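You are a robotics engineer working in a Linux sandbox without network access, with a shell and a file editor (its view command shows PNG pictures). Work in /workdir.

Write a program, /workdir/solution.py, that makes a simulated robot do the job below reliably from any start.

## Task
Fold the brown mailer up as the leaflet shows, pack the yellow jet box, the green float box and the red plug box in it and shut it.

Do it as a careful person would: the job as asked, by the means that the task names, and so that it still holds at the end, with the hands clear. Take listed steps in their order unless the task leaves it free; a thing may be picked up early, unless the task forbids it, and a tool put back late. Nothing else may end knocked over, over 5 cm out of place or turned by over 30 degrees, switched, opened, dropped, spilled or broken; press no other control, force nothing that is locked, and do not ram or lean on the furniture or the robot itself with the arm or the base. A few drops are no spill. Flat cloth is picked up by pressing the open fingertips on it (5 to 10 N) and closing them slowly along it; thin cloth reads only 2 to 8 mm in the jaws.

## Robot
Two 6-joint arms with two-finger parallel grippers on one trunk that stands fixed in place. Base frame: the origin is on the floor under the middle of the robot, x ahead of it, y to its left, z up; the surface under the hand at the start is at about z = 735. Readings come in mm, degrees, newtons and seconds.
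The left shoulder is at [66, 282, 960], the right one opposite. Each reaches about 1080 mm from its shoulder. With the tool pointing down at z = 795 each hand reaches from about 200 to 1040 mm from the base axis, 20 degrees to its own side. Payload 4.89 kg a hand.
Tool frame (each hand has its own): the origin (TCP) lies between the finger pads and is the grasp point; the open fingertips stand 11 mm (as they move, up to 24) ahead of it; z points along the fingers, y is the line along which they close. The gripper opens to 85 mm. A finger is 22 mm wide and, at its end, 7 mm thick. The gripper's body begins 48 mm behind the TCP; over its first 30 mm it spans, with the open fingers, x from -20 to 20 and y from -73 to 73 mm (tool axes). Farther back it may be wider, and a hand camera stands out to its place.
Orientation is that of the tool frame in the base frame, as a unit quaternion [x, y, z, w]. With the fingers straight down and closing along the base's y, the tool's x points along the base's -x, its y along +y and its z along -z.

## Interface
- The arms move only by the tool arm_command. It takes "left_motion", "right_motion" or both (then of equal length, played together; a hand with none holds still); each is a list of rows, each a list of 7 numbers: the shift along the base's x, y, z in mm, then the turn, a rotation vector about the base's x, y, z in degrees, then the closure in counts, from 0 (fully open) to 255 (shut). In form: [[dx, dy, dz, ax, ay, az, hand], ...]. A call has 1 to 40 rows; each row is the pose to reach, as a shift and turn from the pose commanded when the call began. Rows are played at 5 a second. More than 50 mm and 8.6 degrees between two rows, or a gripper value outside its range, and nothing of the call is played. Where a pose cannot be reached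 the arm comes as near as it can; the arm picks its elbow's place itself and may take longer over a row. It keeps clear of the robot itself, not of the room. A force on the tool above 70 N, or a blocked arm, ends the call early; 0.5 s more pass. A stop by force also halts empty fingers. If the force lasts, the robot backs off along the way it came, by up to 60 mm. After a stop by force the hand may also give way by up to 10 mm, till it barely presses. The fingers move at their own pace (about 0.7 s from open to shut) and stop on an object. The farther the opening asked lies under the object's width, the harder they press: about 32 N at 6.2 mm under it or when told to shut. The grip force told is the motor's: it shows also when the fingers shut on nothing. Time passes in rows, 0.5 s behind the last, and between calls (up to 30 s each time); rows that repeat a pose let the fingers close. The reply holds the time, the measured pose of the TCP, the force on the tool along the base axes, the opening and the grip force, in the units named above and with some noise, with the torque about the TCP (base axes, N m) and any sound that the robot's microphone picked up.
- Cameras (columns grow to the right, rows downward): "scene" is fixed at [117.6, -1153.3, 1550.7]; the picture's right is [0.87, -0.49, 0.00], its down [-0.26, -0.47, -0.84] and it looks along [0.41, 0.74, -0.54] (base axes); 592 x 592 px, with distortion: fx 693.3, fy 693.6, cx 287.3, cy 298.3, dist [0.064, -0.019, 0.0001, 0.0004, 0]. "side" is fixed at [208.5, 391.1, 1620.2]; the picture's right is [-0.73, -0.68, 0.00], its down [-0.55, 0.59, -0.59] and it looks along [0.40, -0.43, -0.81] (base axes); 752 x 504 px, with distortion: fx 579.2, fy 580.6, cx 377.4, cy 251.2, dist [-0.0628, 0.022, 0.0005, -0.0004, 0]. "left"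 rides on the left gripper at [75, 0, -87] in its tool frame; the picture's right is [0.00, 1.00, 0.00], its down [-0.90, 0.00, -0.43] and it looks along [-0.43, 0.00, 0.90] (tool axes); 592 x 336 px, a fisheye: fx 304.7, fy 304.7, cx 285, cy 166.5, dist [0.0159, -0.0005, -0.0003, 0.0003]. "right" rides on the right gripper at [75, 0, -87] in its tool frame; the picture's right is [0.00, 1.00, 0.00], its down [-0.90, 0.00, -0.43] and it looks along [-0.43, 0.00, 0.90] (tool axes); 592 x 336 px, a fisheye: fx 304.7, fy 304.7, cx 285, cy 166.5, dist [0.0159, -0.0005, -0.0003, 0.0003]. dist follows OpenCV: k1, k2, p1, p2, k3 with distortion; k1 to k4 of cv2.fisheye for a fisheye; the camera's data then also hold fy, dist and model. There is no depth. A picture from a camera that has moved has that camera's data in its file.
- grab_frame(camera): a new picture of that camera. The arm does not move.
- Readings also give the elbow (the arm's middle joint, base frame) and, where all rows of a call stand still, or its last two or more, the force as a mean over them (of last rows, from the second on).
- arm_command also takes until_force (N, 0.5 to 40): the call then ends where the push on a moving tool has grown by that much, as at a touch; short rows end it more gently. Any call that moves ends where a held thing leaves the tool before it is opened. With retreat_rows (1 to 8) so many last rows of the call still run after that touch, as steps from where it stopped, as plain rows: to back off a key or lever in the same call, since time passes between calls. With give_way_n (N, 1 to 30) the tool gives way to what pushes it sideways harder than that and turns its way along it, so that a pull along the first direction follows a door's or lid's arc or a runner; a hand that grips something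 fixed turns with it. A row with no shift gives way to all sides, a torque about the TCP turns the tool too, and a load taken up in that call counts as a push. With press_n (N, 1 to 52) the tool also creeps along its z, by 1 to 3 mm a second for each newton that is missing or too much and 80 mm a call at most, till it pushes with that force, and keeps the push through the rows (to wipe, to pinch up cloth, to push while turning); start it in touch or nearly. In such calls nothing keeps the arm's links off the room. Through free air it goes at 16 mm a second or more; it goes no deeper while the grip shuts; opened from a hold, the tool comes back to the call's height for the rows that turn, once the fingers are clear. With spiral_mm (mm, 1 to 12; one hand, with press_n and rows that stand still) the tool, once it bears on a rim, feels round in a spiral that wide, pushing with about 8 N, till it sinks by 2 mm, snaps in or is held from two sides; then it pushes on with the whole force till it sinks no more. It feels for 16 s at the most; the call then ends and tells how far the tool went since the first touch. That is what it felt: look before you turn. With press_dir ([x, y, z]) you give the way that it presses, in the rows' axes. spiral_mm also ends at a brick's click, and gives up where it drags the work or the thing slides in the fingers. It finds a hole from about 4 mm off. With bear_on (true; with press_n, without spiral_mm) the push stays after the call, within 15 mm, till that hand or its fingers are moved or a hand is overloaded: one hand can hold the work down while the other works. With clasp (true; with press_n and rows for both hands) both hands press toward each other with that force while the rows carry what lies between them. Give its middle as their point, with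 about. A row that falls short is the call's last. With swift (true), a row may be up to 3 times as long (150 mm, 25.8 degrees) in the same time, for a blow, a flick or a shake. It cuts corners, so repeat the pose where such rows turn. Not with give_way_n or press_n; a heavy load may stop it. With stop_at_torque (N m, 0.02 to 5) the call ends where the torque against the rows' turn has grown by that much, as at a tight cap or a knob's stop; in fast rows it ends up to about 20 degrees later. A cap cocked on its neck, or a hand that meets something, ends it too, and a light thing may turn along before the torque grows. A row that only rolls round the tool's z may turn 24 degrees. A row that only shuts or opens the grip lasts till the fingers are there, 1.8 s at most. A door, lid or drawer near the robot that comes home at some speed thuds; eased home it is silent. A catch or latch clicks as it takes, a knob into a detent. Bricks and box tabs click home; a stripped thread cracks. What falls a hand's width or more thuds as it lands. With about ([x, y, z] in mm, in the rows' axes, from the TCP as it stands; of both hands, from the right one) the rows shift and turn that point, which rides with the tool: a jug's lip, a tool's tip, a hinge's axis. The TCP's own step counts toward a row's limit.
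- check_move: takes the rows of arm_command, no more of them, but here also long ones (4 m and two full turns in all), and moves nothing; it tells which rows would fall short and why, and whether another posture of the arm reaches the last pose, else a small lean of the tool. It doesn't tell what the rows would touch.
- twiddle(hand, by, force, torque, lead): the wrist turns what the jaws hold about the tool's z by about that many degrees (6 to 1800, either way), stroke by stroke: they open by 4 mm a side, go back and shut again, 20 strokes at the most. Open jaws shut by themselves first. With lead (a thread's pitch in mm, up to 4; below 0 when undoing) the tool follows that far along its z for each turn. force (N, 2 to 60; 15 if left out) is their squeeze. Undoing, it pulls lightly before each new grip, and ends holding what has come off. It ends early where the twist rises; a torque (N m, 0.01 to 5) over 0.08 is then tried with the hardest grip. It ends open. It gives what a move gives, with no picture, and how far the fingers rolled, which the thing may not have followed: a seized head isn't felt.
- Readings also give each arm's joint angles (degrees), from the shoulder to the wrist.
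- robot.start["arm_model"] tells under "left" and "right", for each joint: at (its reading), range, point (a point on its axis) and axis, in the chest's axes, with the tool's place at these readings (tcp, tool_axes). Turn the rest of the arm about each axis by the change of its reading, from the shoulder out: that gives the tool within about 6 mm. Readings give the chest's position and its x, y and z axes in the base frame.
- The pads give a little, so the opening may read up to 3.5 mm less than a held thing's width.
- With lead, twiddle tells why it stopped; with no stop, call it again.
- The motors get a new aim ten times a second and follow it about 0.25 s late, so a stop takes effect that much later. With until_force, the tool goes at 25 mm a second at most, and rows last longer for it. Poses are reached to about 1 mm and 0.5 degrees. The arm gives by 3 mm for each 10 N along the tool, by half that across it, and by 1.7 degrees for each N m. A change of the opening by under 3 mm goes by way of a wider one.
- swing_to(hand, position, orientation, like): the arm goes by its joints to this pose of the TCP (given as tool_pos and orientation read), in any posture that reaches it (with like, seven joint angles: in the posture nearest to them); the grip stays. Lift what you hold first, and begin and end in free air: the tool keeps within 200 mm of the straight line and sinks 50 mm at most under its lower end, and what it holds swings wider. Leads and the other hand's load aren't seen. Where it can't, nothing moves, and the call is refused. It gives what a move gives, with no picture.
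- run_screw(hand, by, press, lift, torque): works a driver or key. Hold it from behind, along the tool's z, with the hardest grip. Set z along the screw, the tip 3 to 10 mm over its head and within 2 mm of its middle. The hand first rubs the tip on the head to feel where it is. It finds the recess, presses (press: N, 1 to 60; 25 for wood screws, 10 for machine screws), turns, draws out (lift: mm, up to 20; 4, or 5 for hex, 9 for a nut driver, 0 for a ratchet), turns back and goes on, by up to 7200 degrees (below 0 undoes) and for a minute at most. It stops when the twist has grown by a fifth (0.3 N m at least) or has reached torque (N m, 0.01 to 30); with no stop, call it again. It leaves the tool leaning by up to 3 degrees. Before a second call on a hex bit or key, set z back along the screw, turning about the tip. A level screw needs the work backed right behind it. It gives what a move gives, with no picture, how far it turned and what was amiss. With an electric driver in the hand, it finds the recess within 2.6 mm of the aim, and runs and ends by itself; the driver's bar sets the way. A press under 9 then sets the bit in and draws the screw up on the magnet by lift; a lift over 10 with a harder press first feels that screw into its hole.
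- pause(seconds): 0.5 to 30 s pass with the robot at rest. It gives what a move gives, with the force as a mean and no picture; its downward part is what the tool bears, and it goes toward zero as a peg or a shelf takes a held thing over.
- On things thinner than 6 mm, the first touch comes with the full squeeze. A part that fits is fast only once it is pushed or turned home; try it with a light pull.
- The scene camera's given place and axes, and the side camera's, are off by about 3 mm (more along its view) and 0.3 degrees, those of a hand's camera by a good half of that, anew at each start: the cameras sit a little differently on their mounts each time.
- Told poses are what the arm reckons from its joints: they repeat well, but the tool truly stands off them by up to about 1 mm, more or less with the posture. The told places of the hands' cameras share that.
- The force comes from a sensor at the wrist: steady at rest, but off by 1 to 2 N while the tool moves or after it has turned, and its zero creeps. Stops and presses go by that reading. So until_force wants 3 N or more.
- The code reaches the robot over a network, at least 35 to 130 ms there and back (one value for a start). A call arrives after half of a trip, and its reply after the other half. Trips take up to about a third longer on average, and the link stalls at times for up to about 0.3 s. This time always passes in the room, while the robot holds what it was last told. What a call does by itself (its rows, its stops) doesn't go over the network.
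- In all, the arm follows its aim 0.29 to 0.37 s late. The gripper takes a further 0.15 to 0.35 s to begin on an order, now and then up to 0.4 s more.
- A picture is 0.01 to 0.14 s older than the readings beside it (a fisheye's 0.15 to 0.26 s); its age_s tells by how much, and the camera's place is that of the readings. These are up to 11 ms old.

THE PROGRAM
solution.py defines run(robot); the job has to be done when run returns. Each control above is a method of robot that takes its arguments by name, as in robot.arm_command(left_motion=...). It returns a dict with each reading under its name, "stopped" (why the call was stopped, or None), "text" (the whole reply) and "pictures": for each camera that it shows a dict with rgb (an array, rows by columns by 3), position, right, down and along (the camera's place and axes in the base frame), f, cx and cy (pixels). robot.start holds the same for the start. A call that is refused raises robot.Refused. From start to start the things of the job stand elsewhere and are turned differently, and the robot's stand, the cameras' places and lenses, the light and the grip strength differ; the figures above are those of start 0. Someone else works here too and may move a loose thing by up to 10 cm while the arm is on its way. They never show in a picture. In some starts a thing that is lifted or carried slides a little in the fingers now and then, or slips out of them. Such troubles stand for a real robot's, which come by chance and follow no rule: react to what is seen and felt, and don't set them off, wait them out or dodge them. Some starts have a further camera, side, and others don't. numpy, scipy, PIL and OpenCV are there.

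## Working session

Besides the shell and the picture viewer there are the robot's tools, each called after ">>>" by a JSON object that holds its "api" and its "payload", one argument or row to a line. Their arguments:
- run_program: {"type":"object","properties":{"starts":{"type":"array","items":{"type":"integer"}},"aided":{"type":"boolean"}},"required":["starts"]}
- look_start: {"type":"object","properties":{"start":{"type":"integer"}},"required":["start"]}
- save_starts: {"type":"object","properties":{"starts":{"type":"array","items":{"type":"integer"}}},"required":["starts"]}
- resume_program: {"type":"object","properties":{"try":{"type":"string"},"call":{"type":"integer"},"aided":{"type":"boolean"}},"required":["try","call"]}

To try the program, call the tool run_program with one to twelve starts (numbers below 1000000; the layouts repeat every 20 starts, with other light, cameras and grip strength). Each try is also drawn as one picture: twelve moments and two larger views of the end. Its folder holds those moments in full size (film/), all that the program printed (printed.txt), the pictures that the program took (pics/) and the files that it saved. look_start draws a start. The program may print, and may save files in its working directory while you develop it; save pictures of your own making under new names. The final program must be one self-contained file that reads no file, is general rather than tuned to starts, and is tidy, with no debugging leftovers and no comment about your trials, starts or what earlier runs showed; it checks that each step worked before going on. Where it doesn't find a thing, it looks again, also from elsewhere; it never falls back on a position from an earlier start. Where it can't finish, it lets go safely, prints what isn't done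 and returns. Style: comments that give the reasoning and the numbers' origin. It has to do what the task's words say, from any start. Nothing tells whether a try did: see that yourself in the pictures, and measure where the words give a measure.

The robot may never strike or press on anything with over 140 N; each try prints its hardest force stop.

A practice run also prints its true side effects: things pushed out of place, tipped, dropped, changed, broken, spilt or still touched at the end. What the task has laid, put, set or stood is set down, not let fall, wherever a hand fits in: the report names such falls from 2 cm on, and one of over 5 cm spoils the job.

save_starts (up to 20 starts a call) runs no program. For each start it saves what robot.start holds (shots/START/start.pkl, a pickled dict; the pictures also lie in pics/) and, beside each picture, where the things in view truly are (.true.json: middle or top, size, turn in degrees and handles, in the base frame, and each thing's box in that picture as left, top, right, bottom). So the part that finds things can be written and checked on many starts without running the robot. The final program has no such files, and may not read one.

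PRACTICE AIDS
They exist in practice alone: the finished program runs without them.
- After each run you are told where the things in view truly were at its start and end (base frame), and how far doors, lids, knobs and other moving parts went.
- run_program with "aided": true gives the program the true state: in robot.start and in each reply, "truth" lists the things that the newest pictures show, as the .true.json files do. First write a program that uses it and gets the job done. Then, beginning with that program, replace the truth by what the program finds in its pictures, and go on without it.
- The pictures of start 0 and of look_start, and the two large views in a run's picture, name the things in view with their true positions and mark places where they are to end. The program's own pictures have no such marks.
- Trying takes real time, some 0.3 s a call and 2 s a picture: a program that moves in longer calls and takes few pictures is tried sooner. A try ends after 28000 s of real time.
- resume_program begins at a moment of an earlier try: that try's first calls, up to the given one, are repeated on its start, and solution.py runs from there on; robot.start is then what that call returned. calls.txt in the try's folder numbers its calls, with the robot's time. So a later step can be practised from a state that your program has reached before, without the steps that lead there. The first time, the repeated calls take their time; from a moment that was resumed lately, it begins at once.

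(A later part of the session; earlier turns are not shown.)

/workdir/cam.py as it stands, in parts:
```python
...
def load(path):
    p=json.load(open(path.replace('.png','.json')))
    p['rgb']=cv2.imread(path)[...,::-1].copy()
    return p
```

View /workdir/v/m0.png

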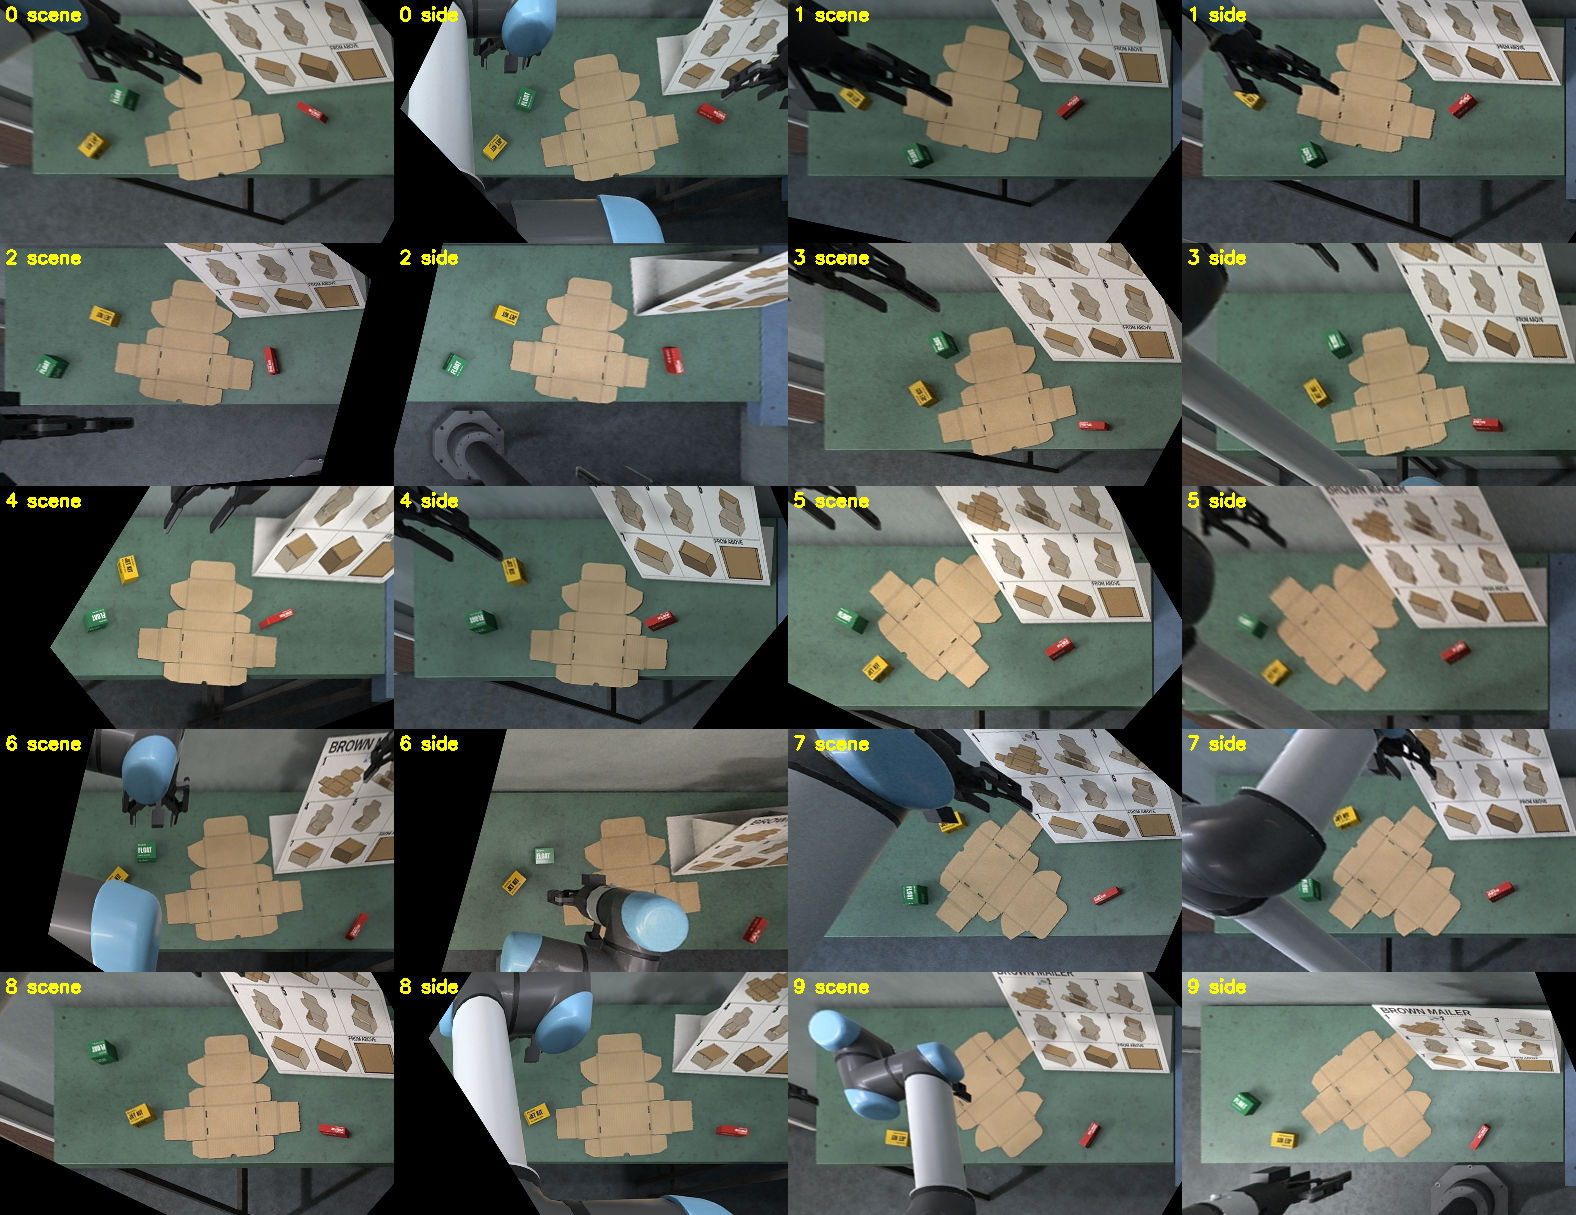

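View /workdir/v/m1.png

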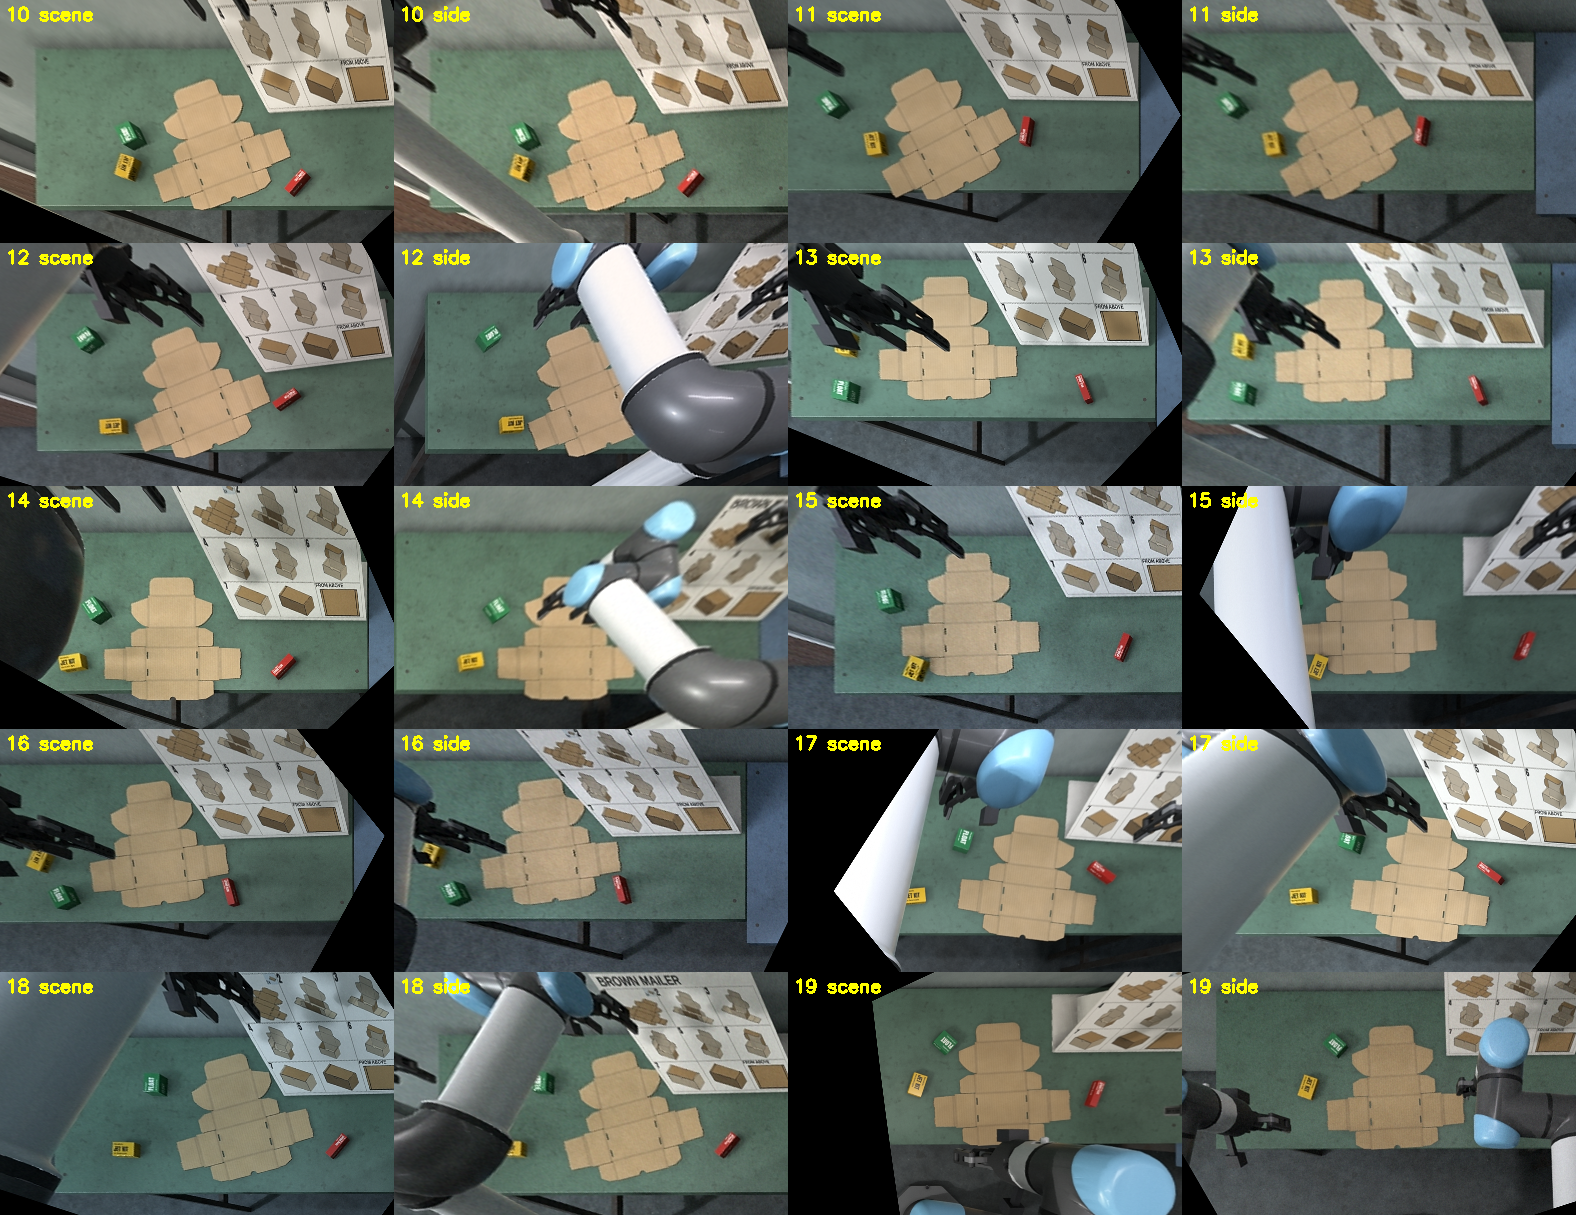

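```bash
cd /workdir; python3 - <<'E'
import pickle,cv2,numpy as np
for s in range(20):
    d=pickle.load(open(f'shots/{s}/start.pkl','rb'))
    print(s,[(c,p['rgb'].shape[:2],p['f'],p['position'].round().tolist()) for c,p in d['pictures'].items() if c in('scene','side','left')])
E
```

```text
0 [('scene', (592, 592), 693.3, [118.0, -1153.0, 1551.0]), ('left', (336, 592), 304.7, [617.0, 315.0, 1086.0]), ('side', (504, 752), 579.2, [208.0, 391.0, 1620.0])]
1 [('scene', (592, 592), 499.1, [288.0, -759.0, 1382.0]), ('left', (336, 592), 304.7, [537.0, 359.0, 1081.0]), ('side', (504, 752), 626.0, [-70.0, -1310.0, 1744.0])]
2 [('scene', (592, 592), 623.0, [563.0, -819.0, 1446.0]), ('left', (336, 592), 304.7, [483.0, 308.0, 1118.0]), ('side', (504, 752), 481.5, [878.0, 818.0, 1446.0])]
3 [('scene', (592, 592), 557.0, [231.0, -889.0, 1389.0]), ('left', (336, 592), 304.7, [545.0, 154.0, 1135.0]), ('side', (504, 752), 626.0, [-476.0, -1161.0, 1783.0])]
4 [('scene', (592, 592), 694.1, [99.0, 607.0, 1384.0]), ('left', (336, 592), 304.7, [542.0, 258.0, 1088.0]), ('side', (504, 752), 608.5, [135.0, -781.0, 1384.0])]
5 [('scene', (592, 592), 798.9, [-121.0, -909.0, 1588.0]), ('left', (336, 592), 304.7, [470.0, 475.0, 1073.0]), ('side', (504, 752), 626.0, [-585.0, -1526.0, 2051.0])]
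6 [('scene', (592, 592), 521.9, [33.0, 225.0, 1647.0]), ('left', (336, 592), 304.7, [518.0, 158.0, 1069.0]), ('side', (504, 752), 407.9, [684.0, 428.0, 1642.0])]
7 [('scene', (592, 592), 629.0, [360.0, -862.0, 1484.0]), ('left', (336, 592), 304.7, [458.0, 174.0, 1120.0]), ('side', (504, 752), 626.0, [-263.0, -1178.0, 1951.0])]
8 [('scene', (592, 592), 798.9, [-60.0, -1068.0, 1608.0]), ('left', (336, 592), 304.7, [605.0, 300.0, 1062.0]), ('side', (504, 752), 546.5, [240.0, 460.0, 1605.0])]
9 [('scene', (592, 592), 798.9, [9.0, -1056.0, 2183.0]), ('left', (336, 592), 304.7, [478.0, 321.0, 1106.0]), ('side', (504, 752), 471.8, [782.0, -687.0, 1639.0])]
10 [('scene', (592, 592), 540.6, [30.0, -794.0, 1388.0]), ('left', (336, 592), 304.7, [466.0, 151.0, 1073.0]), ('side', (504, 752), 626.0, [-381.0, -1292.0, 1769.0])]
11 [('scene', (592, 592), 505.7, [227.0, -692.0, 1425.0]), ('left', (336, 592), 304.7, [454.0, 472.0, 1103.0]), ('side', (504, 752), 626.0, [-73.0, -1252.0, 1823.0])]
12 [('scene', (592, 592), 549.9, [147.0, -800.0, 1495.0]), ('left', (336, 592), 304.7, [469.0, 344.0, 1130.0]), ('side', (504, 752), 626.0, [-332.0, 1013.0, 1934.0])]
13 [('scene', (592, 592), 550.8, [179.0, -661.0, 1401.0]), ('left', (336, 592), 304.7, [389.0, 375.0, 1114.0]), ('side', (504, 752), 626.0, [-209.0, -1176.0, 1785.0])]
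14 [('scene', (592, 592), 627.2, [78.0, -650.0, 1496.0]), ('left', (336, 592), 304.7, [430.0, 313.0, 1055.0]), ('side', (504, 752), 626.0, [-417.0, 1457.0, 2257.0])]
15 [('scene', (592, 592), 449.6, [168.0, -823.0, 1502.0]), ('left', (336, 592), 304.7, [484.0, 315.0, 1136.0]), ('side', (504, 752), 514.3, [130.0, 433.0, 1554.0])]
16 [('scene', (592, 592), 578.4, [307.0, -692.0, 1447.0]), ('left', (336, 592), 304.7, [532.0, 508.0, 1057.0]), ('side', (504, 752), 626.0, [60.0, -1265.0, 1863.0])]
17 [('scene', (592, 592), 555.6, [173.0, 346.0, 1622.0]), ('left', (336, 592), 304.7, [513.0, 163.0, 1147.0]), ('side', (504, 752), 626.0, [161.0, -799.0, 1514.0])]
18 [('scene', (592, 592), 571.4, [190.0, -833.0, 1526.0]), ('left', (336, 592), 304.7, [474.0, 116.0, 1132.0]), ('side', (504, 752), 626.0, [-92.0, -1337.0, 2004.0])]
19 [('scene', (592, 592), 552.1, [598.0, 448.0, 1603.0]), ('left', (336, 592), 304.7, [457.0, 179.0, 1155.0]), ('side', (504, 752), 533.0, [395.0, -245.0, 1789.0])]
```

View /workdir/shots/3/pics/000_side.png

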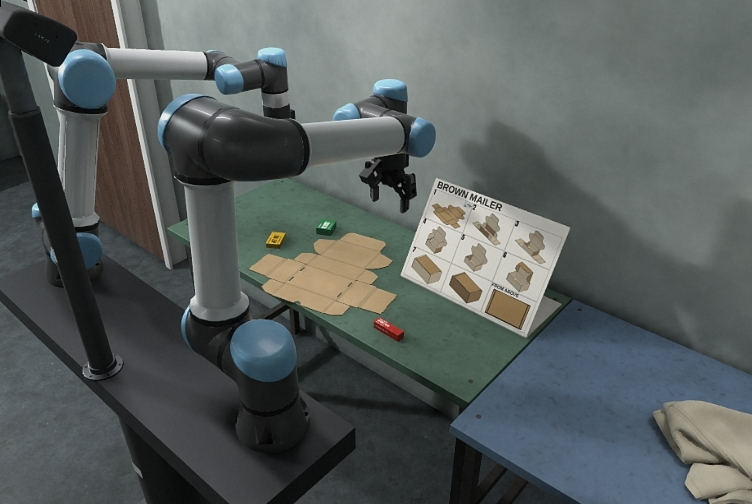

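```bash
cd /workdir; mkdir -p dev; cat > dev/lib0.py <<'E'
import numpy as np, cv2, pickle
from scipy.spatial.transform import Rotation as Rot, Slerp
def unit(v):
    v=np.asarray(v,float); return v/np.linalg.norm(v)
def frame(z,y=None,x=None):
    z=unit(z)
    if y is not None:
        y=unit(np.asarray(y,float)-z*np.dot(y,z)); x=np.cross(y,z)
    else:
        x=unit(np.asarray(x,float)-z*np.dot(x,z)); y=np.cross(z,x)
    return np.stack([x,y,z],1)
class Bot:
    def __init__(s,robot):
        s.r=robot; s.last=robot.start; s.p={}; s.R={}; s.g={}
        for h in('left','right'):
            s.sync(h); s.g[h]=float(np.clip(round(255*(1-s.last[h+'_opening']/85.)),0,255))
    def sync(s,h):
        s.p[h]=np.array(s.last[h+'_tool_pos']); s.R[h]=Rot.from_quat(s.last[h+'_orientation']).as_matrix()
    def move(s,h,p=None,R=None,g=None,v=40,w=8,hold=0,**kw):
        p=s.p[h] if p is None else np.asarray(p,float); R=s.R[h] if R is None else R; g=s.g[h] if g is None else g
        rv=Rot.from_matrix(R@s.R[h].T).as_rotvec(degrees=True); d=p-s.p[h]
        n=int(max(1,np.ceil(np.linalg.norm(d)/v),np.ceil(np.linalg.norm(rv)/w)))
        n=min(n,40-hold)
        rows=[[*(d*k/n),*(rv*k/n),g] for k in range(1,n+1)]; rows+=[rows[-1]]*hold
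        s.last=s.r.arm_command(**{h+'_motion':[[float(a) for a in r] for r in rows]},**kw)
        s.p[h]=p; s.R[h]=R; s.g[h]=g
        if s.last['stopped'] or kw: s.sync(h)
        return s.last
E
cat > dev/e1.py <<'E'
def run(robot):
    b=Bot(robot)
    print(dir(robot))
    import os; print(os.getcwd(), os.listdir('.'))
    def look(h,campos,target,right=(0,-1,0)):
        a=unit(np.array(target)-campos); r=unit(np.array(right)-a*np.dot(right,a)); d=np.cross(a,r)
        C=np.stack([r,d,a],1); T=np.array([[0,1,0],[-.902,0,-.431],[-.431,0,.902]]).T
        R=Rot.from_matrix(C@T.T).as_matrix()
        o=b.move(h,np.array(campos)-R@[75,0,-87],R,hold=2); print(o['text'], list(o['pictures']))
        o=robot.grab_frame(camera=h); print(o['text'])
    b.move('right',[560,-400,1000])
    for y in (-350,-450,-550):
        look('right',[700,y,1040],[900,y+15,890],(0,1,0))
    for y in (-550,-450,-350):
        look('right',[660,y,940],[850,y+15,800],(0,1,0))
    look('right',[600,-120,1050],[680,-120,735],(0,1,0))
    print(robot.check_move(right_motion=[[0,0,0,0,60,0,0],[0,0,0,0,-80,0,0],[900,0,0,0,0,0,0]]))
E
cat dev/lib0.py dev/e1.py > solution.py
```

```text
(no output)
```

>>> {"api": "run_program", "payload": {
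  "starts": [0],
  "aided": true
}}

```text
start 0: the program ran to its end; ended at 17 s after 16 calls; force stops 0; side effects: none; picture: runs/002_start0/film.png
truly, at the start (base frame, mm): brown mailer middle [636.0, -62.0, 736.0], turned -79.0 degrees; yellow jet box middle [610.0, 318.0, 743.0], turned 139.0 degrees; brown mailer inside top [640.0, -62.0, 738.0], turned -79.0 degrees; green float box middle [765.0, 219.0, 747.0], turned -18.0 degrees; red plug box middle [721.0, -391.0, 746.0], turned 62.0 degrees; brown mailer right inner wall middle [671.0, -251.0, 736.0], turned to 0.0 degrees (shut 90.0, open 0.0); brown mailer right wall top middle [664.0, -217.0, 736.0], turned to 0.0 degrees (shut 90.0, open 0.0); brown mailer right outer wall middle [658.0, -181.0, 736.0], turned to -0.0 degrees (shut 90.0, open 0.0); brown mailer right front ear middle [572.0, -185.0, 736.0], turned to -0.0 degrees (shut 90.0, open 0.0); brown mailer right back ear middle [739.0, -154.0, 736.0], turned to 0.0 degrees (shut 90.0, open 0.0); brown mailer front wall middle [551.0, -78.0, 736.0], turned to 0.0 degrees (shut 90.0, open 0.0); brown mailer right lid wing middle [823.0, -130.0, 736.0], turned to 0.0 degrees (shut 90.0, open 0.0); brown mailer left inner wall middle [601.0, 127.0, 736.0], turned to 0.0 degrees (shut 90.0, open 0.0); brown mailer back wall middle [721.0, -46.0, 736.0], turned to -0.0 degrees (shut 90.0, open 0.0); mailer leaflet middle [903.0, -438.0, 868.0], turned -84.0 degrees; brown mailer left wall top middle [607.0, 92.0, 736.0], turned to 0.0 degrees (shut 90.0, open 0.0)
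truly, at the end (base frame, mm): brown mailer middle [636.0, -62.0, 736.0], turned -79.0 degrees; yellow jet box middle [610.0, 318.0, 743.0], turned 139.0 degrees; brown mailer inside top [640.0, -62.0, 738.0], turned -79.0 degrees; green float box middle [765.0, 219.0, 747.0], turned -18.0 degrees; red plug box middle [721.0, -391.0, 746.0], turned 62.0 degrees; brown mailer right outer wall middle [658.0, -181.0, 736.0], turned to -0.0 degrees (shut 90.0, open 0.0); brown mailer right back ear middle [739.0, -154.0, 736.0], turned to 0.0 degrees (shut 90.0, open 0.0); brown mailer right wall top middle [664.0, -217.0, 736.0], turned to 0.0 degrees (shut 90.0, open 0.0); brown mailer back wall middle [721.0, -46.0, 736.0], turned to -0.0 degrees (shut 90.0, open 0.0); brown mailer right front ear middle [572.0, -185.0, 736.0], turned to -0.0 degrees (shut 90.0, open 0.0); brown mailer front wall middle [551.0, -78.0, 736.0], turned to 0.0 degrees (shut 90.0, open 0.0); brown mailer right inner wall middle [671.0, -251.0, 736.0], turned to 0.0 degrees (shut 90.0, open 0.0); brown mailer right lid wing middle [823.0, -130.0, 736.0], turned to 0.0 degrees (shut 90.0, open 0.0); brown mailer lid middle [804.0, -31.0, 736.0], turned to -0.0 degrees (shut 90.0, open 0.0); brown mailer left outer wall middle [614.0, 57.0, 736.0], turned to -0.0 degrees (shut 90.0, open 0.0); brown mailer left back ear middle [700.0, 60.0, 736.0], turned to 0.0 degrees (shut 90.0, open 0.0)
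truly, parts that move: brown mailer right inner wall turns from 90 (shut) to 0 (open) degrees: 0 at the start, 0 to 0 on the way, 0 at the end; brown mailer right wall top turns from 90 (shut) to 0 (open) degrees: 0 at the start, 0 to 0 on the way, 0 at the end; brown mailer right outer wall turns from 90 (shut) to 0 (open) degrees: -0 at the start, -0 to -0 on the way, -0 at the end; brown mailer right front ear turns from 90 (shut) to 0 (open) degrees: -0 at the start, -0 to -0 on the way, -0 at the end; brown mailer right back ear turns from 90 (shut) to 0 (open) degrees: 0 at the start, 0 to 0 on the way, 0 at the end; brown mailer front wall turns from 90 (shut) to 0 (open) degrees: 0 at the start, 0 to 0 on the way, 0 at the end; brown mailer right lid wing turns from 90 (shut) to 0 (open) degrees: 0 at the start, 0 to 0 on the way, 0 at the end; brown mailer left inner wall turns from 90 (shut) to 0 (open) degrees: 0 at the start, 0 to 0 on the way, 0 at the end
0, 24.0], 'yaw': -18.0, 'tilt': 0, 'foot_top_z': [735.0, 759.0]}, {'name': 'red plug box', 'centre': [721.0, -391.0, 746.0], 'size': [85.0, 22.0, 22.0], 'yaw': 62.0, 'tilt': 0, 'foot_top_z': [735.0, 757.0]}, {'name': 'brown mailer right outer wall', 'centre': [658.0, -181.0, 736.0], 'moves': 'turns', 'axis': [-0.98, -0.18, 0.0], 'pivot': [652.0, -149.0, 736.0], 'now': -0.0, 'shut_open': [90.0, 0.0]}, {'name': 'brown mailer right back ear', 'centre': [739.0, -154.0, 736.0], 'handles': [[739.0, -172.0, 736.0]], 'moves': 'turns', 'axis': [-0.98, -0.18, 0.0], 'pivot': [737.0, -130.0, 736.0], 'now': 0.0, 'shut_open': [90.0, 0.0]}, {'name': 'brown mailer right wall top', 'centre': [664.0, -217.0, 736.0], 'moves': 'turns', 'axis': [-0.98, -0.18, 0.0], 'pivot': [664.0, -213.0, 736.0], 'now': 0.0, 'shut_open': [90.0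, 0.0]}, {'name': 'brown mailer back wall', 'centre': [721.0, -46.0, 736.0], 'moves': 'turns', 'axis': [0.18, -0.98, 0.0], 'pivot': [689.0, -52.0, 736.0], 'now': -0.0, 'shut_open': [90.0, 0.0]}, {'name': 'brown mailer right front ear', 'centre': [572.0, -185.0, 736.0], 'handles': [[579.0, -202.0, 736.0]], 'moves': 'turns', 'axis': [-0.98, -0.18, 0.0], 'pivot': [566.0, -162.0, 736.0], 'now': -0.0, 'shut_open': [90.0, 0.0]}, {'name': 'brown mailer front wall', 'centre': [551.0, -78.0, 736.0], 'moves': 'turns', 'axis': [-0.18, 0.98, 0.0], 'pivot': [583.0, -72.0, 736.0], 'now': 0.0, 'shut_open': [90.0, 0.0]}, {'name': 'brown mailer right inner wall', 'centre': [671.0, -251.0, 736.0], 'handles': [[675.0, -275.0, 736.0]], 'moves': 'turns', 'axis': [-0.98, -0.18, 0.0], 'pivot': [665.0, -220.0, 736.0], 'now': 0.0, 'shut_open': [90.0, 0.0]}, {'name': 'brown mailer right lid wing', 'centre': [823.0, -130.0, 736.0], 'handles': [[837.0, -152.0, 736.0]], 'moves': 'turns', 'axis': [-0.98, -0.18, 0.0], 'pivot': [817.0, -107.0, 736.0], 'now': 0.0, 'shut_open': [90.0, 0.0]}, {'name': 'brown mailer lid', 'centre': [804.0, -31.0, 736.0], 'moves': 'turns', 'axis': [0.18, -0.98, 0.0], 'pivot': [753.0, -41.0, 736.0], 'now': -0.0, 'shut_open': [90.0, 0.0]}, {'name': 'brown mailer left outer wall', 'centre': [614.0, 57.0, 736.0], 'moves': 'turns', 'axis': [0.98, 0.18, 0.0], 'pivot': [620.0, 25.0, 736.0], 'now': -0.0, 'shut_open': [90.0, 0.0]}, {'name': 'brown mailer left back ear', 'centre': [700.0, 60.0, 736.0], 'handles': [[692.0, 77.0, 736.0]], 'moves': 'turns', 'axis': [0.98, 0.18, 0.0], 'pivot': [706.0, 37.0, 736.0], 'now': 0.0, 'shut_open': [90.0, 0.0]}], 'pictures': {}}
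```

```bash
cd /workdir; ls runs/002_start0 runs/002_start0/*/; cut -c1-900 runs/002_start0/printed.txt | head -60; tail -1 runs/002_start0/printed.txt | cut -c1-900; cat runs/002_start0/calls.txt | cut -c1-200
```

```text
runs/002_start0:
calls.txt
film
film.png
pics
printed.txt
solution.py

runs/002_start0/film/:
00_0s.png
01_0s.png
02_6s.png
03_6s.png
04_6s.png
05_6s.png
06_12s.png
07_12s.png
08_12s.png
09_12s.png
10_17s.png
11_17s.png

runs/002_start0/pics/:
000_left.json
000_left.png
000_right.json
000_right.png
000_scene.json
000_scene.png
000_side.json
000_side.png
003_right.json
003_right.png
006_right.json
006_right.png
008_right.json
008_right.png
010_right.json
010_right.png
013_right.json
013_right.png
015_right.json
015_right.png
017_right.json
017_right.png
['Refused', '__class__', '__delattr__', '__dict__', '__dir__', '__doc__', '__eq__', '__firstlineno__', '__format__', '__ge__', '__getattr__', '__getattribute__', '__getstate__', '__gt__', '__hash__', '__init__', '__init_subclass__', '__le__', '__lt__', '__module__', '__ne__', '__new__', '__reduce__', '__reduce_ex__', '__repr__', '__setattr__', '__sizeof__', '__static_attributes__', '__str__', '__subclasshook__', '__weakref__', '_answer', '_n', 'start']
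/workdir/runs/002_start0 ['.link', 'solution.py', 'printed.txt', 'pics']
t: 4.1
left_tool_pos: [692.2, 315.9, 997.0]
left_orientation: [-0.001, 1.0, 0.0, 0.0]
left_wrist_force: [-0.2, -0.1, -0.5]
left_mean force: [-0.28, 0.06, -0.23]
left_wrist_torque: [0.02, -0.03, 0.0]
left_opening: 85.3
left_grasp_force: 0.0
left_joint angles: [-2.7, 21.1, 0.0, 86.4, 107.5, 90.0, -2.7]
left_elbow: [213.0, 420.0, 1357.0]
right_tool_pos: [806.0, -343.8, 997.3]
right_orientation: [-0.02, 0.971, 0.023, 0.237]
right_wrist_force: [0.3, 0.0, 0.7]
right_mean force: [1.36, 0.26, 0.9]
right_wrist_torque: [-0.01, 0.09, 0.0]
right_opening: 85.3
right_grasp_force: 0.1
right_joint angles: [-6.5, 25.7, 0.0, 91.1, 143.8, 83.9, -7.3]
right_elbow: [243.8, -433.9, 1342.9]
right joints allow a turn about the tool's z of: [180.0, -160.0]
chest position: [-0.1, 0.1, 960.1]
chest axes: [[1.0, 0.0, 0.0], [0.0, 1.0, 0.0], [0.0, 0.0, 1.0]] []
taken
t: 6.0
left_tool_pos: [692.3, 315.8, 997.0]
left_orientation: [0.0, 1.0, 0.0, 0.0]
left_wrist_force: [-0.4, -0.1, 0.5]
left_mean force: [-0.42, -0.02, 0.08]
left_wrist_torque: [0.0, -0.05, 0.0]
left_opening: 85.3
left_grasp_force: 0.0
left_joint angles: [-2.7, 21.1, 0.0, 86.4, 107.5, 90.0, -2.7]
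left_elbow: [213.0, 420.0, 1357.0]
right_tool_pos: [806.3, -443.6, 997.4]
right_orientation: [-0.02, 0.971, 0.023, 0.238]
right_wrist_force: [0.9, 0.8, 0.8]
right_mean force: [0.91, 0.23, 0.4]
right_wrist_torque: [-0.09, 0.18, -0.04]
right_opening: 85.3
right_grasp_force: 0.1
right_joint angles: [-15.5, 25.3, 0.0, 91.4, 142.6, 79.9, -15.5]
right_elbow: [237.1, -462.1, 1344.0]
right joints allow a turn about the tool's z of: [190.0, -160.0]
chest position: [-0.1, 0.1, 960.1]
chest axes: [[1.0, 0.0, 0.0], [0.0, 1.0, 0.0], [0.0, 0.0, 1.0]] []
taken
t: 7.9
left_tool_pos: [692.3, 315.8, 997.0]
left_orientation: [0.0, 1.0, 0.0, 0.0]
left_wrist_force: [0.3, -0.4, -0.4]
left_mean force: [-0.13, -0.38, -0.14]
left_wrist_torque: [0.04, 0.03, 0.0]
left_opening: 85.3
left_grasp_force: 0.0
left_joint angles: [-2.7, 21.1, 0.0, 86.4, 107.5, 90.0, -2.7]
left_elbow: [213.0, 420.0, 1357.0]
right_tool_pos: [806.6, -543.8, 997.6]
right_orientation: [-0.02, 0.971, 0.023, 0.238]
{'stopped': None, 'text': 'right hand would fall short: row 1, 2, 3 (row 1: joint 3 at its end (1 is at the shoulder); short by 1.0 mm and 13.0 degrees; no clear posture reaches the last pose from here)', 'right hand would fall short': 'row 1, 2, 3 (row 1: joint 3 at its end (1 is at the shoulder); short by 1.0 mm and 13.0 degrees; no clear posture reaches the last pose from here)', 'truth': [{'name': 'brown mailer', 'centre': [636.0, -62.0, 736.0], 'size': [176.0, 108.0, 3.0], 'yaw': -79.0, 'tilt': 0, 'foot_top_z': [735.0, 738.0]}, {'name': 'yellow jet box', 'centre': [610.0, 318.0, 743.0], 'size': [70.0, 45.0, 17.0], 'yaw': 139.0, 'tilt': 0, 'foot_top_z': [735.0, 752.0]}, {'name': 'brown mailer inside', 'top': [640.0, -62.0, 738.0], 'size': [132.0, 81.0], 'yaw': -79.0}, {'name': 'green float box', 'centre': [765.0,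 219.0, 747.0], 'size': [60.0, 50.0, 24.0], 'yaw': -18.0, 'tilt': 0, 'fo
1 1.6 s arm_command
2 4.1 s arm_command
3 4.2 s grab_frame
4 6.0 s arm_command
5 6.1 s grab_frame
6 7.9 s arm_command
7 8.0 s grab_frame
8 9.8 s arm_command
9 9.9 s grab_frame
10 11.7 s arm_command
11 11.8 s grab_frame
12 13.6 s arm_command
13 13.7 s grab_frame
14 16.3 s arm_command
15 16.4 s grab_frame
16 16.5 s check_move
```

View /workdir/runs/002_start0/film.png

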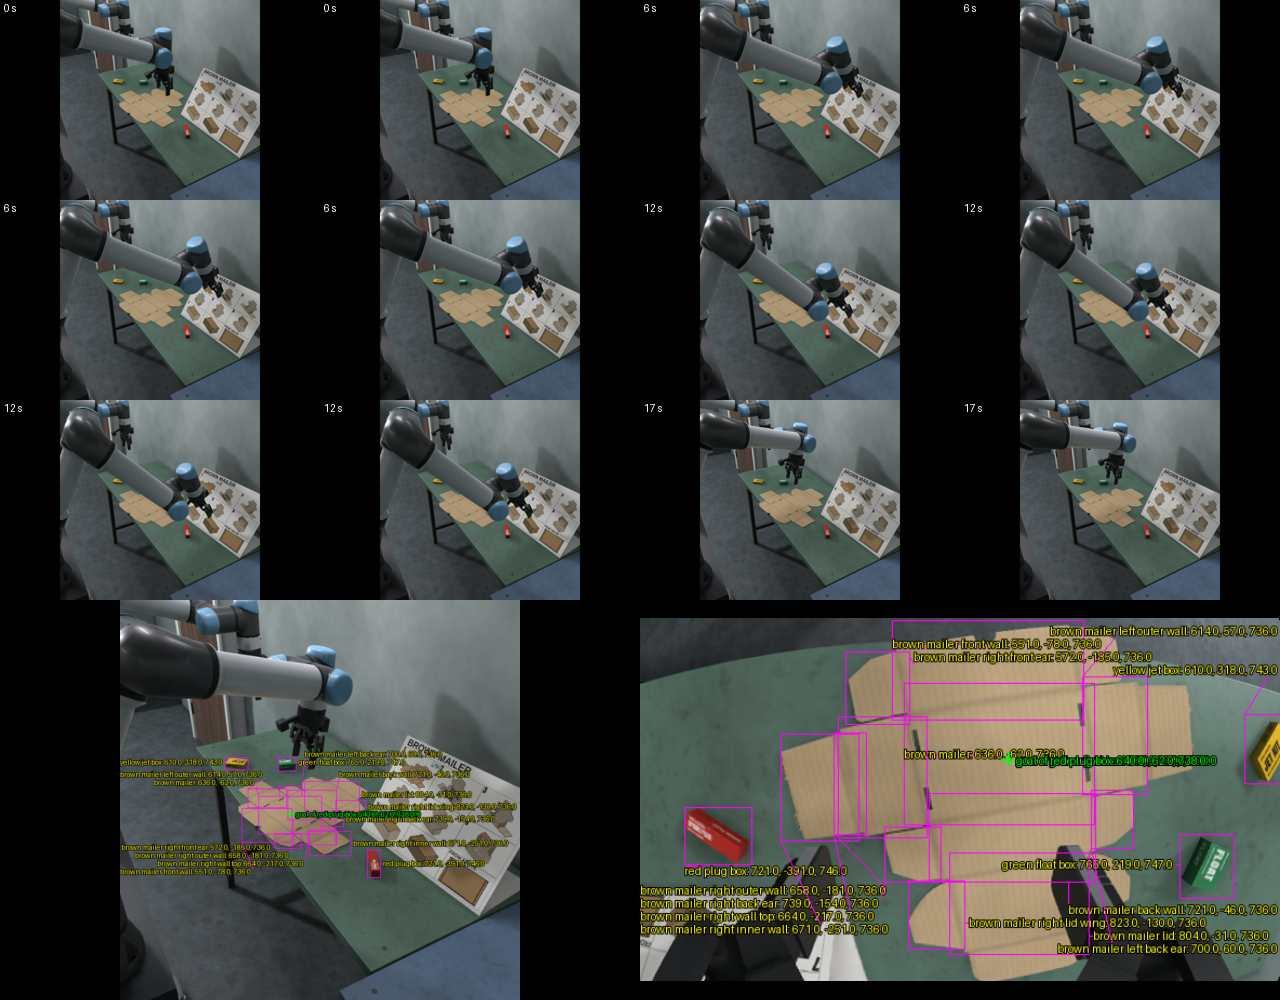

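```bash
cd /workdir; python3 - <<'E'
import cv2,numpy as np
ims=[cv2.imread(f'runs/002_start0/pics/{n:03d}_right.png')[::-1,::-1][:,100:500] for n in (3,6,8,15,13,10)]
M=np.vstack([np.hstack(ims[:3]),np.hstack(ims[3:])])
cv2.imwrite('v/a.png',cv2.resize(M,None,fx=1.6,fy=1.6,interpolation=cv2.INTER_CUBIC))
E
```

```text
(no output)
```

View /workdir/v/a.png

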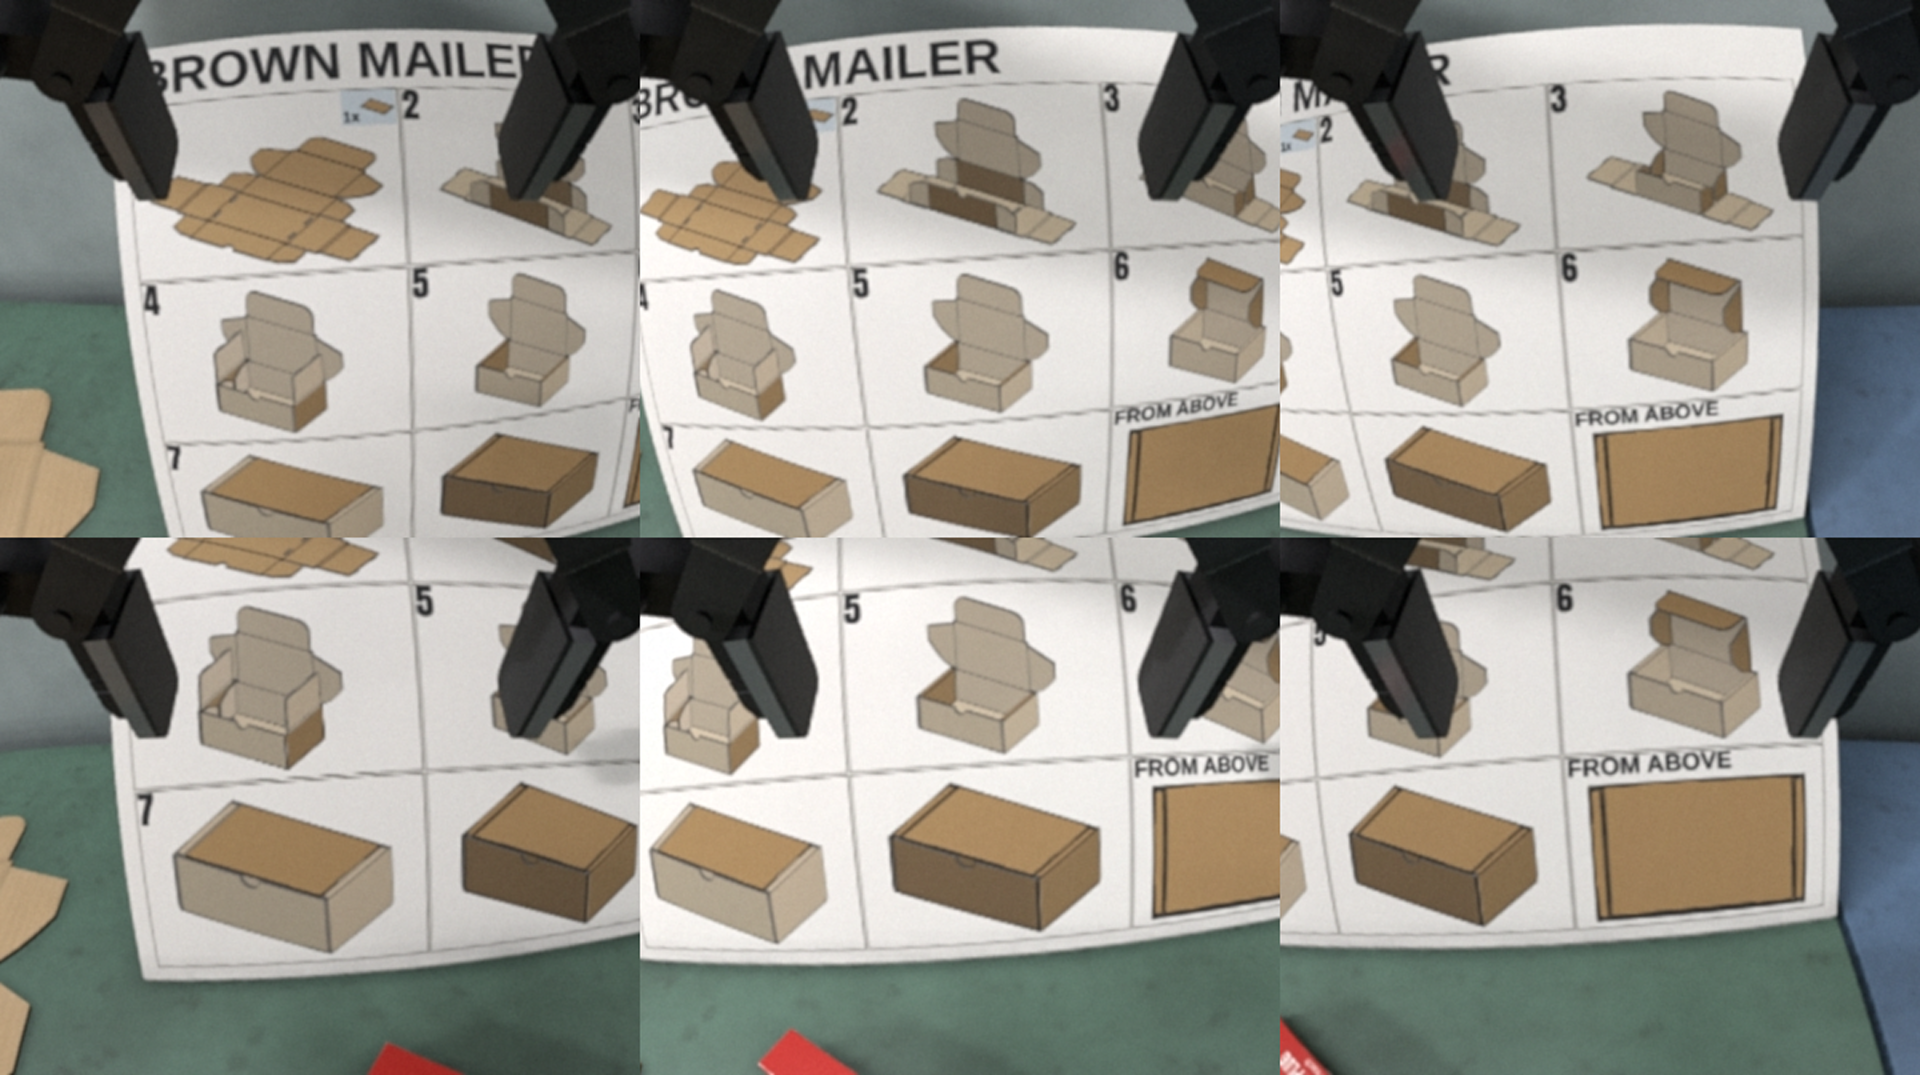

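```bash
cd /workdir; cat > dev/e2.py <<'E'
def run(robot):
    b=Bot(robot); T={}
    def look(h,campos,target,right=(0,1,0)):
        a=unit(np.array(target)-campos); r=unit(np.array(right)-a*np.dot(right,a)); d=np.cross(a,r)
        C=np.stack([r,d,a],1); Tm=np.array([[0,1,0],[-.902,0,-.431],[-.431,0,.902]]).T
        R=Rot.from_matrix(C@Tm.T).as_matrix()
        o=b.move(h,np.array(campos)-R@[75,0,-87],R,hold=2)
        o=robot.grab_frame(camera=h)
        for t in o['truth']: T[t['name']]=t
    b.move('left',[500,450,1050])
    for x,y in ((510,-70),(470,20),(470,150),(510,230),(640,150),(640,20),(730,83),(520,83)):
        look('right',[x,y,915],[x+20,y,735])
    for n in sorted(T): print(T[n])
E
cat dev/lib0.py dev/e2.py > solution.py
```

```text
(no output)
```

>>> {"api": "run_program", "payload": {
  "starts": [14],
  "aided": true
}}

```text
start 14: the program ran to its end; ended at 18 s after 17 calls; force stops 0; side effects: none; picture: runs/003_start14/film.png
truly, at the start (base frame, mm): brown mailer middle [510.0, 83.0, 736.0], turned -90.0 degrees; yellow jet box middle [510.0, 402.0, 743.0], turned -81.0 degrees; brown mailer inside top [514.0, 83.0, 738.0], turned -90.0 degrees; green float box middle [678.0, 319.0, 747.0], turned -146.0 degrees; red plug box middle [494.0, -287.0, 746.0], turned -45.0 degrees; brown mailer left inner wall middle [509.0, 275.0, 736.0], turned to 0.0 degrees (shut 90.0, open 0.0); brown mailer left wall top middle [509.0, 240.0, 736.0], turned to 0.0 degrees (shut 90.0, open 0.0); brown mailer left outer wall middle [510.0, 204.0, 736.0], turned to -0.0 degrees (shut 90.0, open 0.0); brown mailer left front ear middle [425.0, 192.0, 736.0], turned to -0.0 degrees (shut 90.0, open 0.0); brown mailer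 left back ear middle [595.0, 192.0, 736.0], turned to 0.0 degrees (shut 90.0, open 0.0); brown mailer left lid wing middle [681.0, 184.0, 736.0], turned to 0.0 degrees (shut 90.0, open 0.0); mailer leaflet middle [747.0, -348.0, 868.0], turned -91.0 degrees; brown mailer right back ear middle [595.0, -25.0, 736.0], turned to 0.0 degrees (shut 90.0, open 0.0); brown mailer front wall middle [424.0, 83.0, 736.0], turned to -0.0 degrees (shut 90.0, open 0.0); brown mailer right lid wing middle [682.0, -17.0, 736.0], turned to 0.0 degrees (shut 90.0, open 0.0); brown mailer back wall middle [597.0, 83.0, 736.0], turned to -0.0 degrees (shut 90.0, open 0.0)
truly, at the end (base frame, mm): brown mailer middle [510.0, 83.0, 736.0], turned -90.0 degrees; yellow jet box middle [510.0, 402.0, 743.0], turned -81.0 degrees; brown mailer inside top [514.0, 83.0, 738.0], turned -90.0 degrees; green float box middle [678.0, 319.0, 747.0], turned -146.0 degrees; red plug box middle [494.0, -287.0, 746.0], turned -45.0 degrees; brown mailer back wall middle [597.0, 83.0, 736.0], turned to -0.0 degrees (shut 90.0, open 0.0); brown mailer right back ear middle [595.0, -25.0, 736.0], turned to 0.0 degrees (shut 90.0, open 0.0); brown mailer right outer wall middle [510.0, -38.0, 736.0], turned to -0.0 degrees (shut 90.0, open 0.0); brown mailer front wall middle [424.0, 83.0, 736.0], turned to -0.0 degrees (shut 90.0, open 0.0); brown mailer left back ear middle [595.0, 192.0, 736.0], turned to 0.0 degrees (shut 90.0, open 0.0); brown mailer lid middle [681.0, 84.0, 736.0], turned to -0.0 degrees (shut 90.0, open 0.0); brown mailer left outer wall middle [510.0, 204.0, 736.0], turned to -0.0 degrees (shut 90.0, open 0.0); brown mailer right wall top middle [510.0, -74.0, 736.0], turned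 to 0.0 degrees (shut 90.0, open 0.0); brown mailer right front ear middle [425.0, -26.0, 736.0], turned to -0.0 degrees (shut 90.0, open 0.0); brown mailer right lid wing middle [682.0, -17.0, 736.0], turned to 0.0 degrees (shut 90.0, open 0.0); brown mailer left front ear middle [425.0, 192.0, 736.0], turned to -0.0 degrees (shut 90.0, open 0.0)
truly, parts that move: brown mailer left inner wall turns from 90 (shut) to 0 (open) degrees: 0 at the start, 0 to 0 on the way, 0 at the end; brown mailer left wall top turns from 90 (shut) to 0 (open) degrees: 0 at the start, 0 to 0 on the way, 0 at the end; brown mailer left outer wall turns from 90 (shut) to 0 (open) degrees: -0 at the start, -0 to -0 on the way, -0 at the end; brown mailer left front ear turns from 90 (shut) to 0 (open) degrees: -0 at the start, -0 to -0 on the way, -0 at the end; brown mailer left back ear turns from 90 (shut) to 0 (open) degrees: 0 at the start, 0 to 0 on the way, 0 at the end; brown mailer left lid wing turns from 90 (shut) to 0 (open) degrees: 0 at the start, 0 to 0 on the way, 0 at the end; brown mailer right back ear turns from 90 (shut) to 0 (open) degrees: 0 at the start, 0 to 0 on the way, 0 at the end; brown mailer front wall turns from 90 (shut) to 0 (open) degrees: -0 at the start, -0 to -0 on the way, -0 at the end
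ow': 0.0, 'shut_open': [90.0, 0.0]}
{'name': 'brown mailer left outer wall', 'centre': [510.0, 204.0, 736.0], 'moves': 'turns', 'axis': [1.0, 0.0, 0.0], 'pivot': [510.0, 171.0, 736.0], 'now': -0.0, 'shut_open': [90.0, 0.0]}
{'name': 'brown mailer left wall top', 'centre': [509.0, 240.0, 736.0], 'moves': 'turns', 'axis': [1.0, 0.0, 0.0], 'pivot': [509.0, 236.0, 736.0], 'now': 0.0, 'shut_open': [90.0, 0.0]}
{'name': 'brown mailer lid', 'centre': [681.0, 84.0, 736.0], 'moves': 'turns', 'axis': [0.0, -1.0, 0.0], 'pivot': [629.0, 83.0, 736.0], 'now': -0.0, 'shut_open': [90.0, 0.0]}
{'name': 'brown mailer right back ear', 'centre': [595.0, -25.0, 736.0], 'handles': [[591.0, -44.0, 736.0]], 'moves': 'turns', 'axis': [-1.0, 0.0, 0.0], 'pivot': [597.0, -2.0, 736.0], 'now': 0.0, 'shut_open': [90.0, 0.0]}
{'name': 'brown mailer right front ear', 'centre': [425.0, -26.0, 736.0], 'handles': [[429.0, -44.0, 736.0]], 'moves': 'turns', 'axis': [-1.0, 0.0, 0.0], 'pivot': [423.0, -2.0, 736.0], 'now': -0.0, 'shut_open': [90.0, 0.0]}
{'name': 'brown mailer right inner wall', 'centre': [510.0, -109.0, 736.0], 'handles': [[510.0, -133.0, 736.0]], 'moves': 'turns', 'axis': [-1.0, 0.0, 0.0], 'pivot': [510.0, -77.0, 736.0], 'now': 0.0, 'shut_open': [90.0, 0.0]}
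{'name': 'brown mailer right lid wing', 'centre': [682.0, -17.0, 736.0], 'handles': [[692.0, -41.0, 736.0]], 'moves': 'turns', 'axis': [-1.0, 0.0, 0.0], 'pivot': [680.0, 7.0, 736.0], 'now': 0.0, 'shut_open': [90.0, 0.0]}
{'name': 'brown mailer right outer wall', 'centre': [510.0, -38.0, 736.0], 'moves': 'turns', 'axis': [-1.0, 0.0, 0.0], 'pivot': [510.0, -5.0, 736.0], 'now': -0.0, 'shut_open': [90.0, 0.0]}
{'name': 'brown mailer right wall top', 'centre': [510.0, -74.0, 736.0], 'moves': 'turns', 'axis': [-1.0, 0.0, 0.0], 'pivot': [510.0, -70.0, 736.0], 'now': 0.0, 'shut_open': [90.0, 0.0]}
{'name': 'brown mailer tuck flap', 'centre': [763.0, 84.0, 736.0], 'handles': [[784.0, 84.0, 736.0]], 'moves': 'turns', 'axis': [0.0, -1.0, 0.0], 'pivot': [734.0, 84.0, 736.0], 'now': -0.0, 'shut_open': [90.0, 0.0]}
{'name': 'green float box', 'centre': [678.0, 319.0, 747.0], 'size': [60.0, 50.0, 24.0], 'yaw': -146.0, 'tilt': 0, 'foot_top_z': [735.0, 759.0]}
{'name': 'red plug box', 'centre': [494.0, -287.0, 746.0], 'size': [85.0, 22.0, 22.0], 'yaw': -45.0, 'tilt': 0, 'foot_top_z': [735.0, 757.0]}
{'name': 'yellow jet box', 'centre': [510.0, 402.0, 743.0], 'size': [70.0, 45.0, 17.0], 'yaw': -81.0, 'tilt': 0, 'foot_top_z': [735.0, 752.0]}
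```

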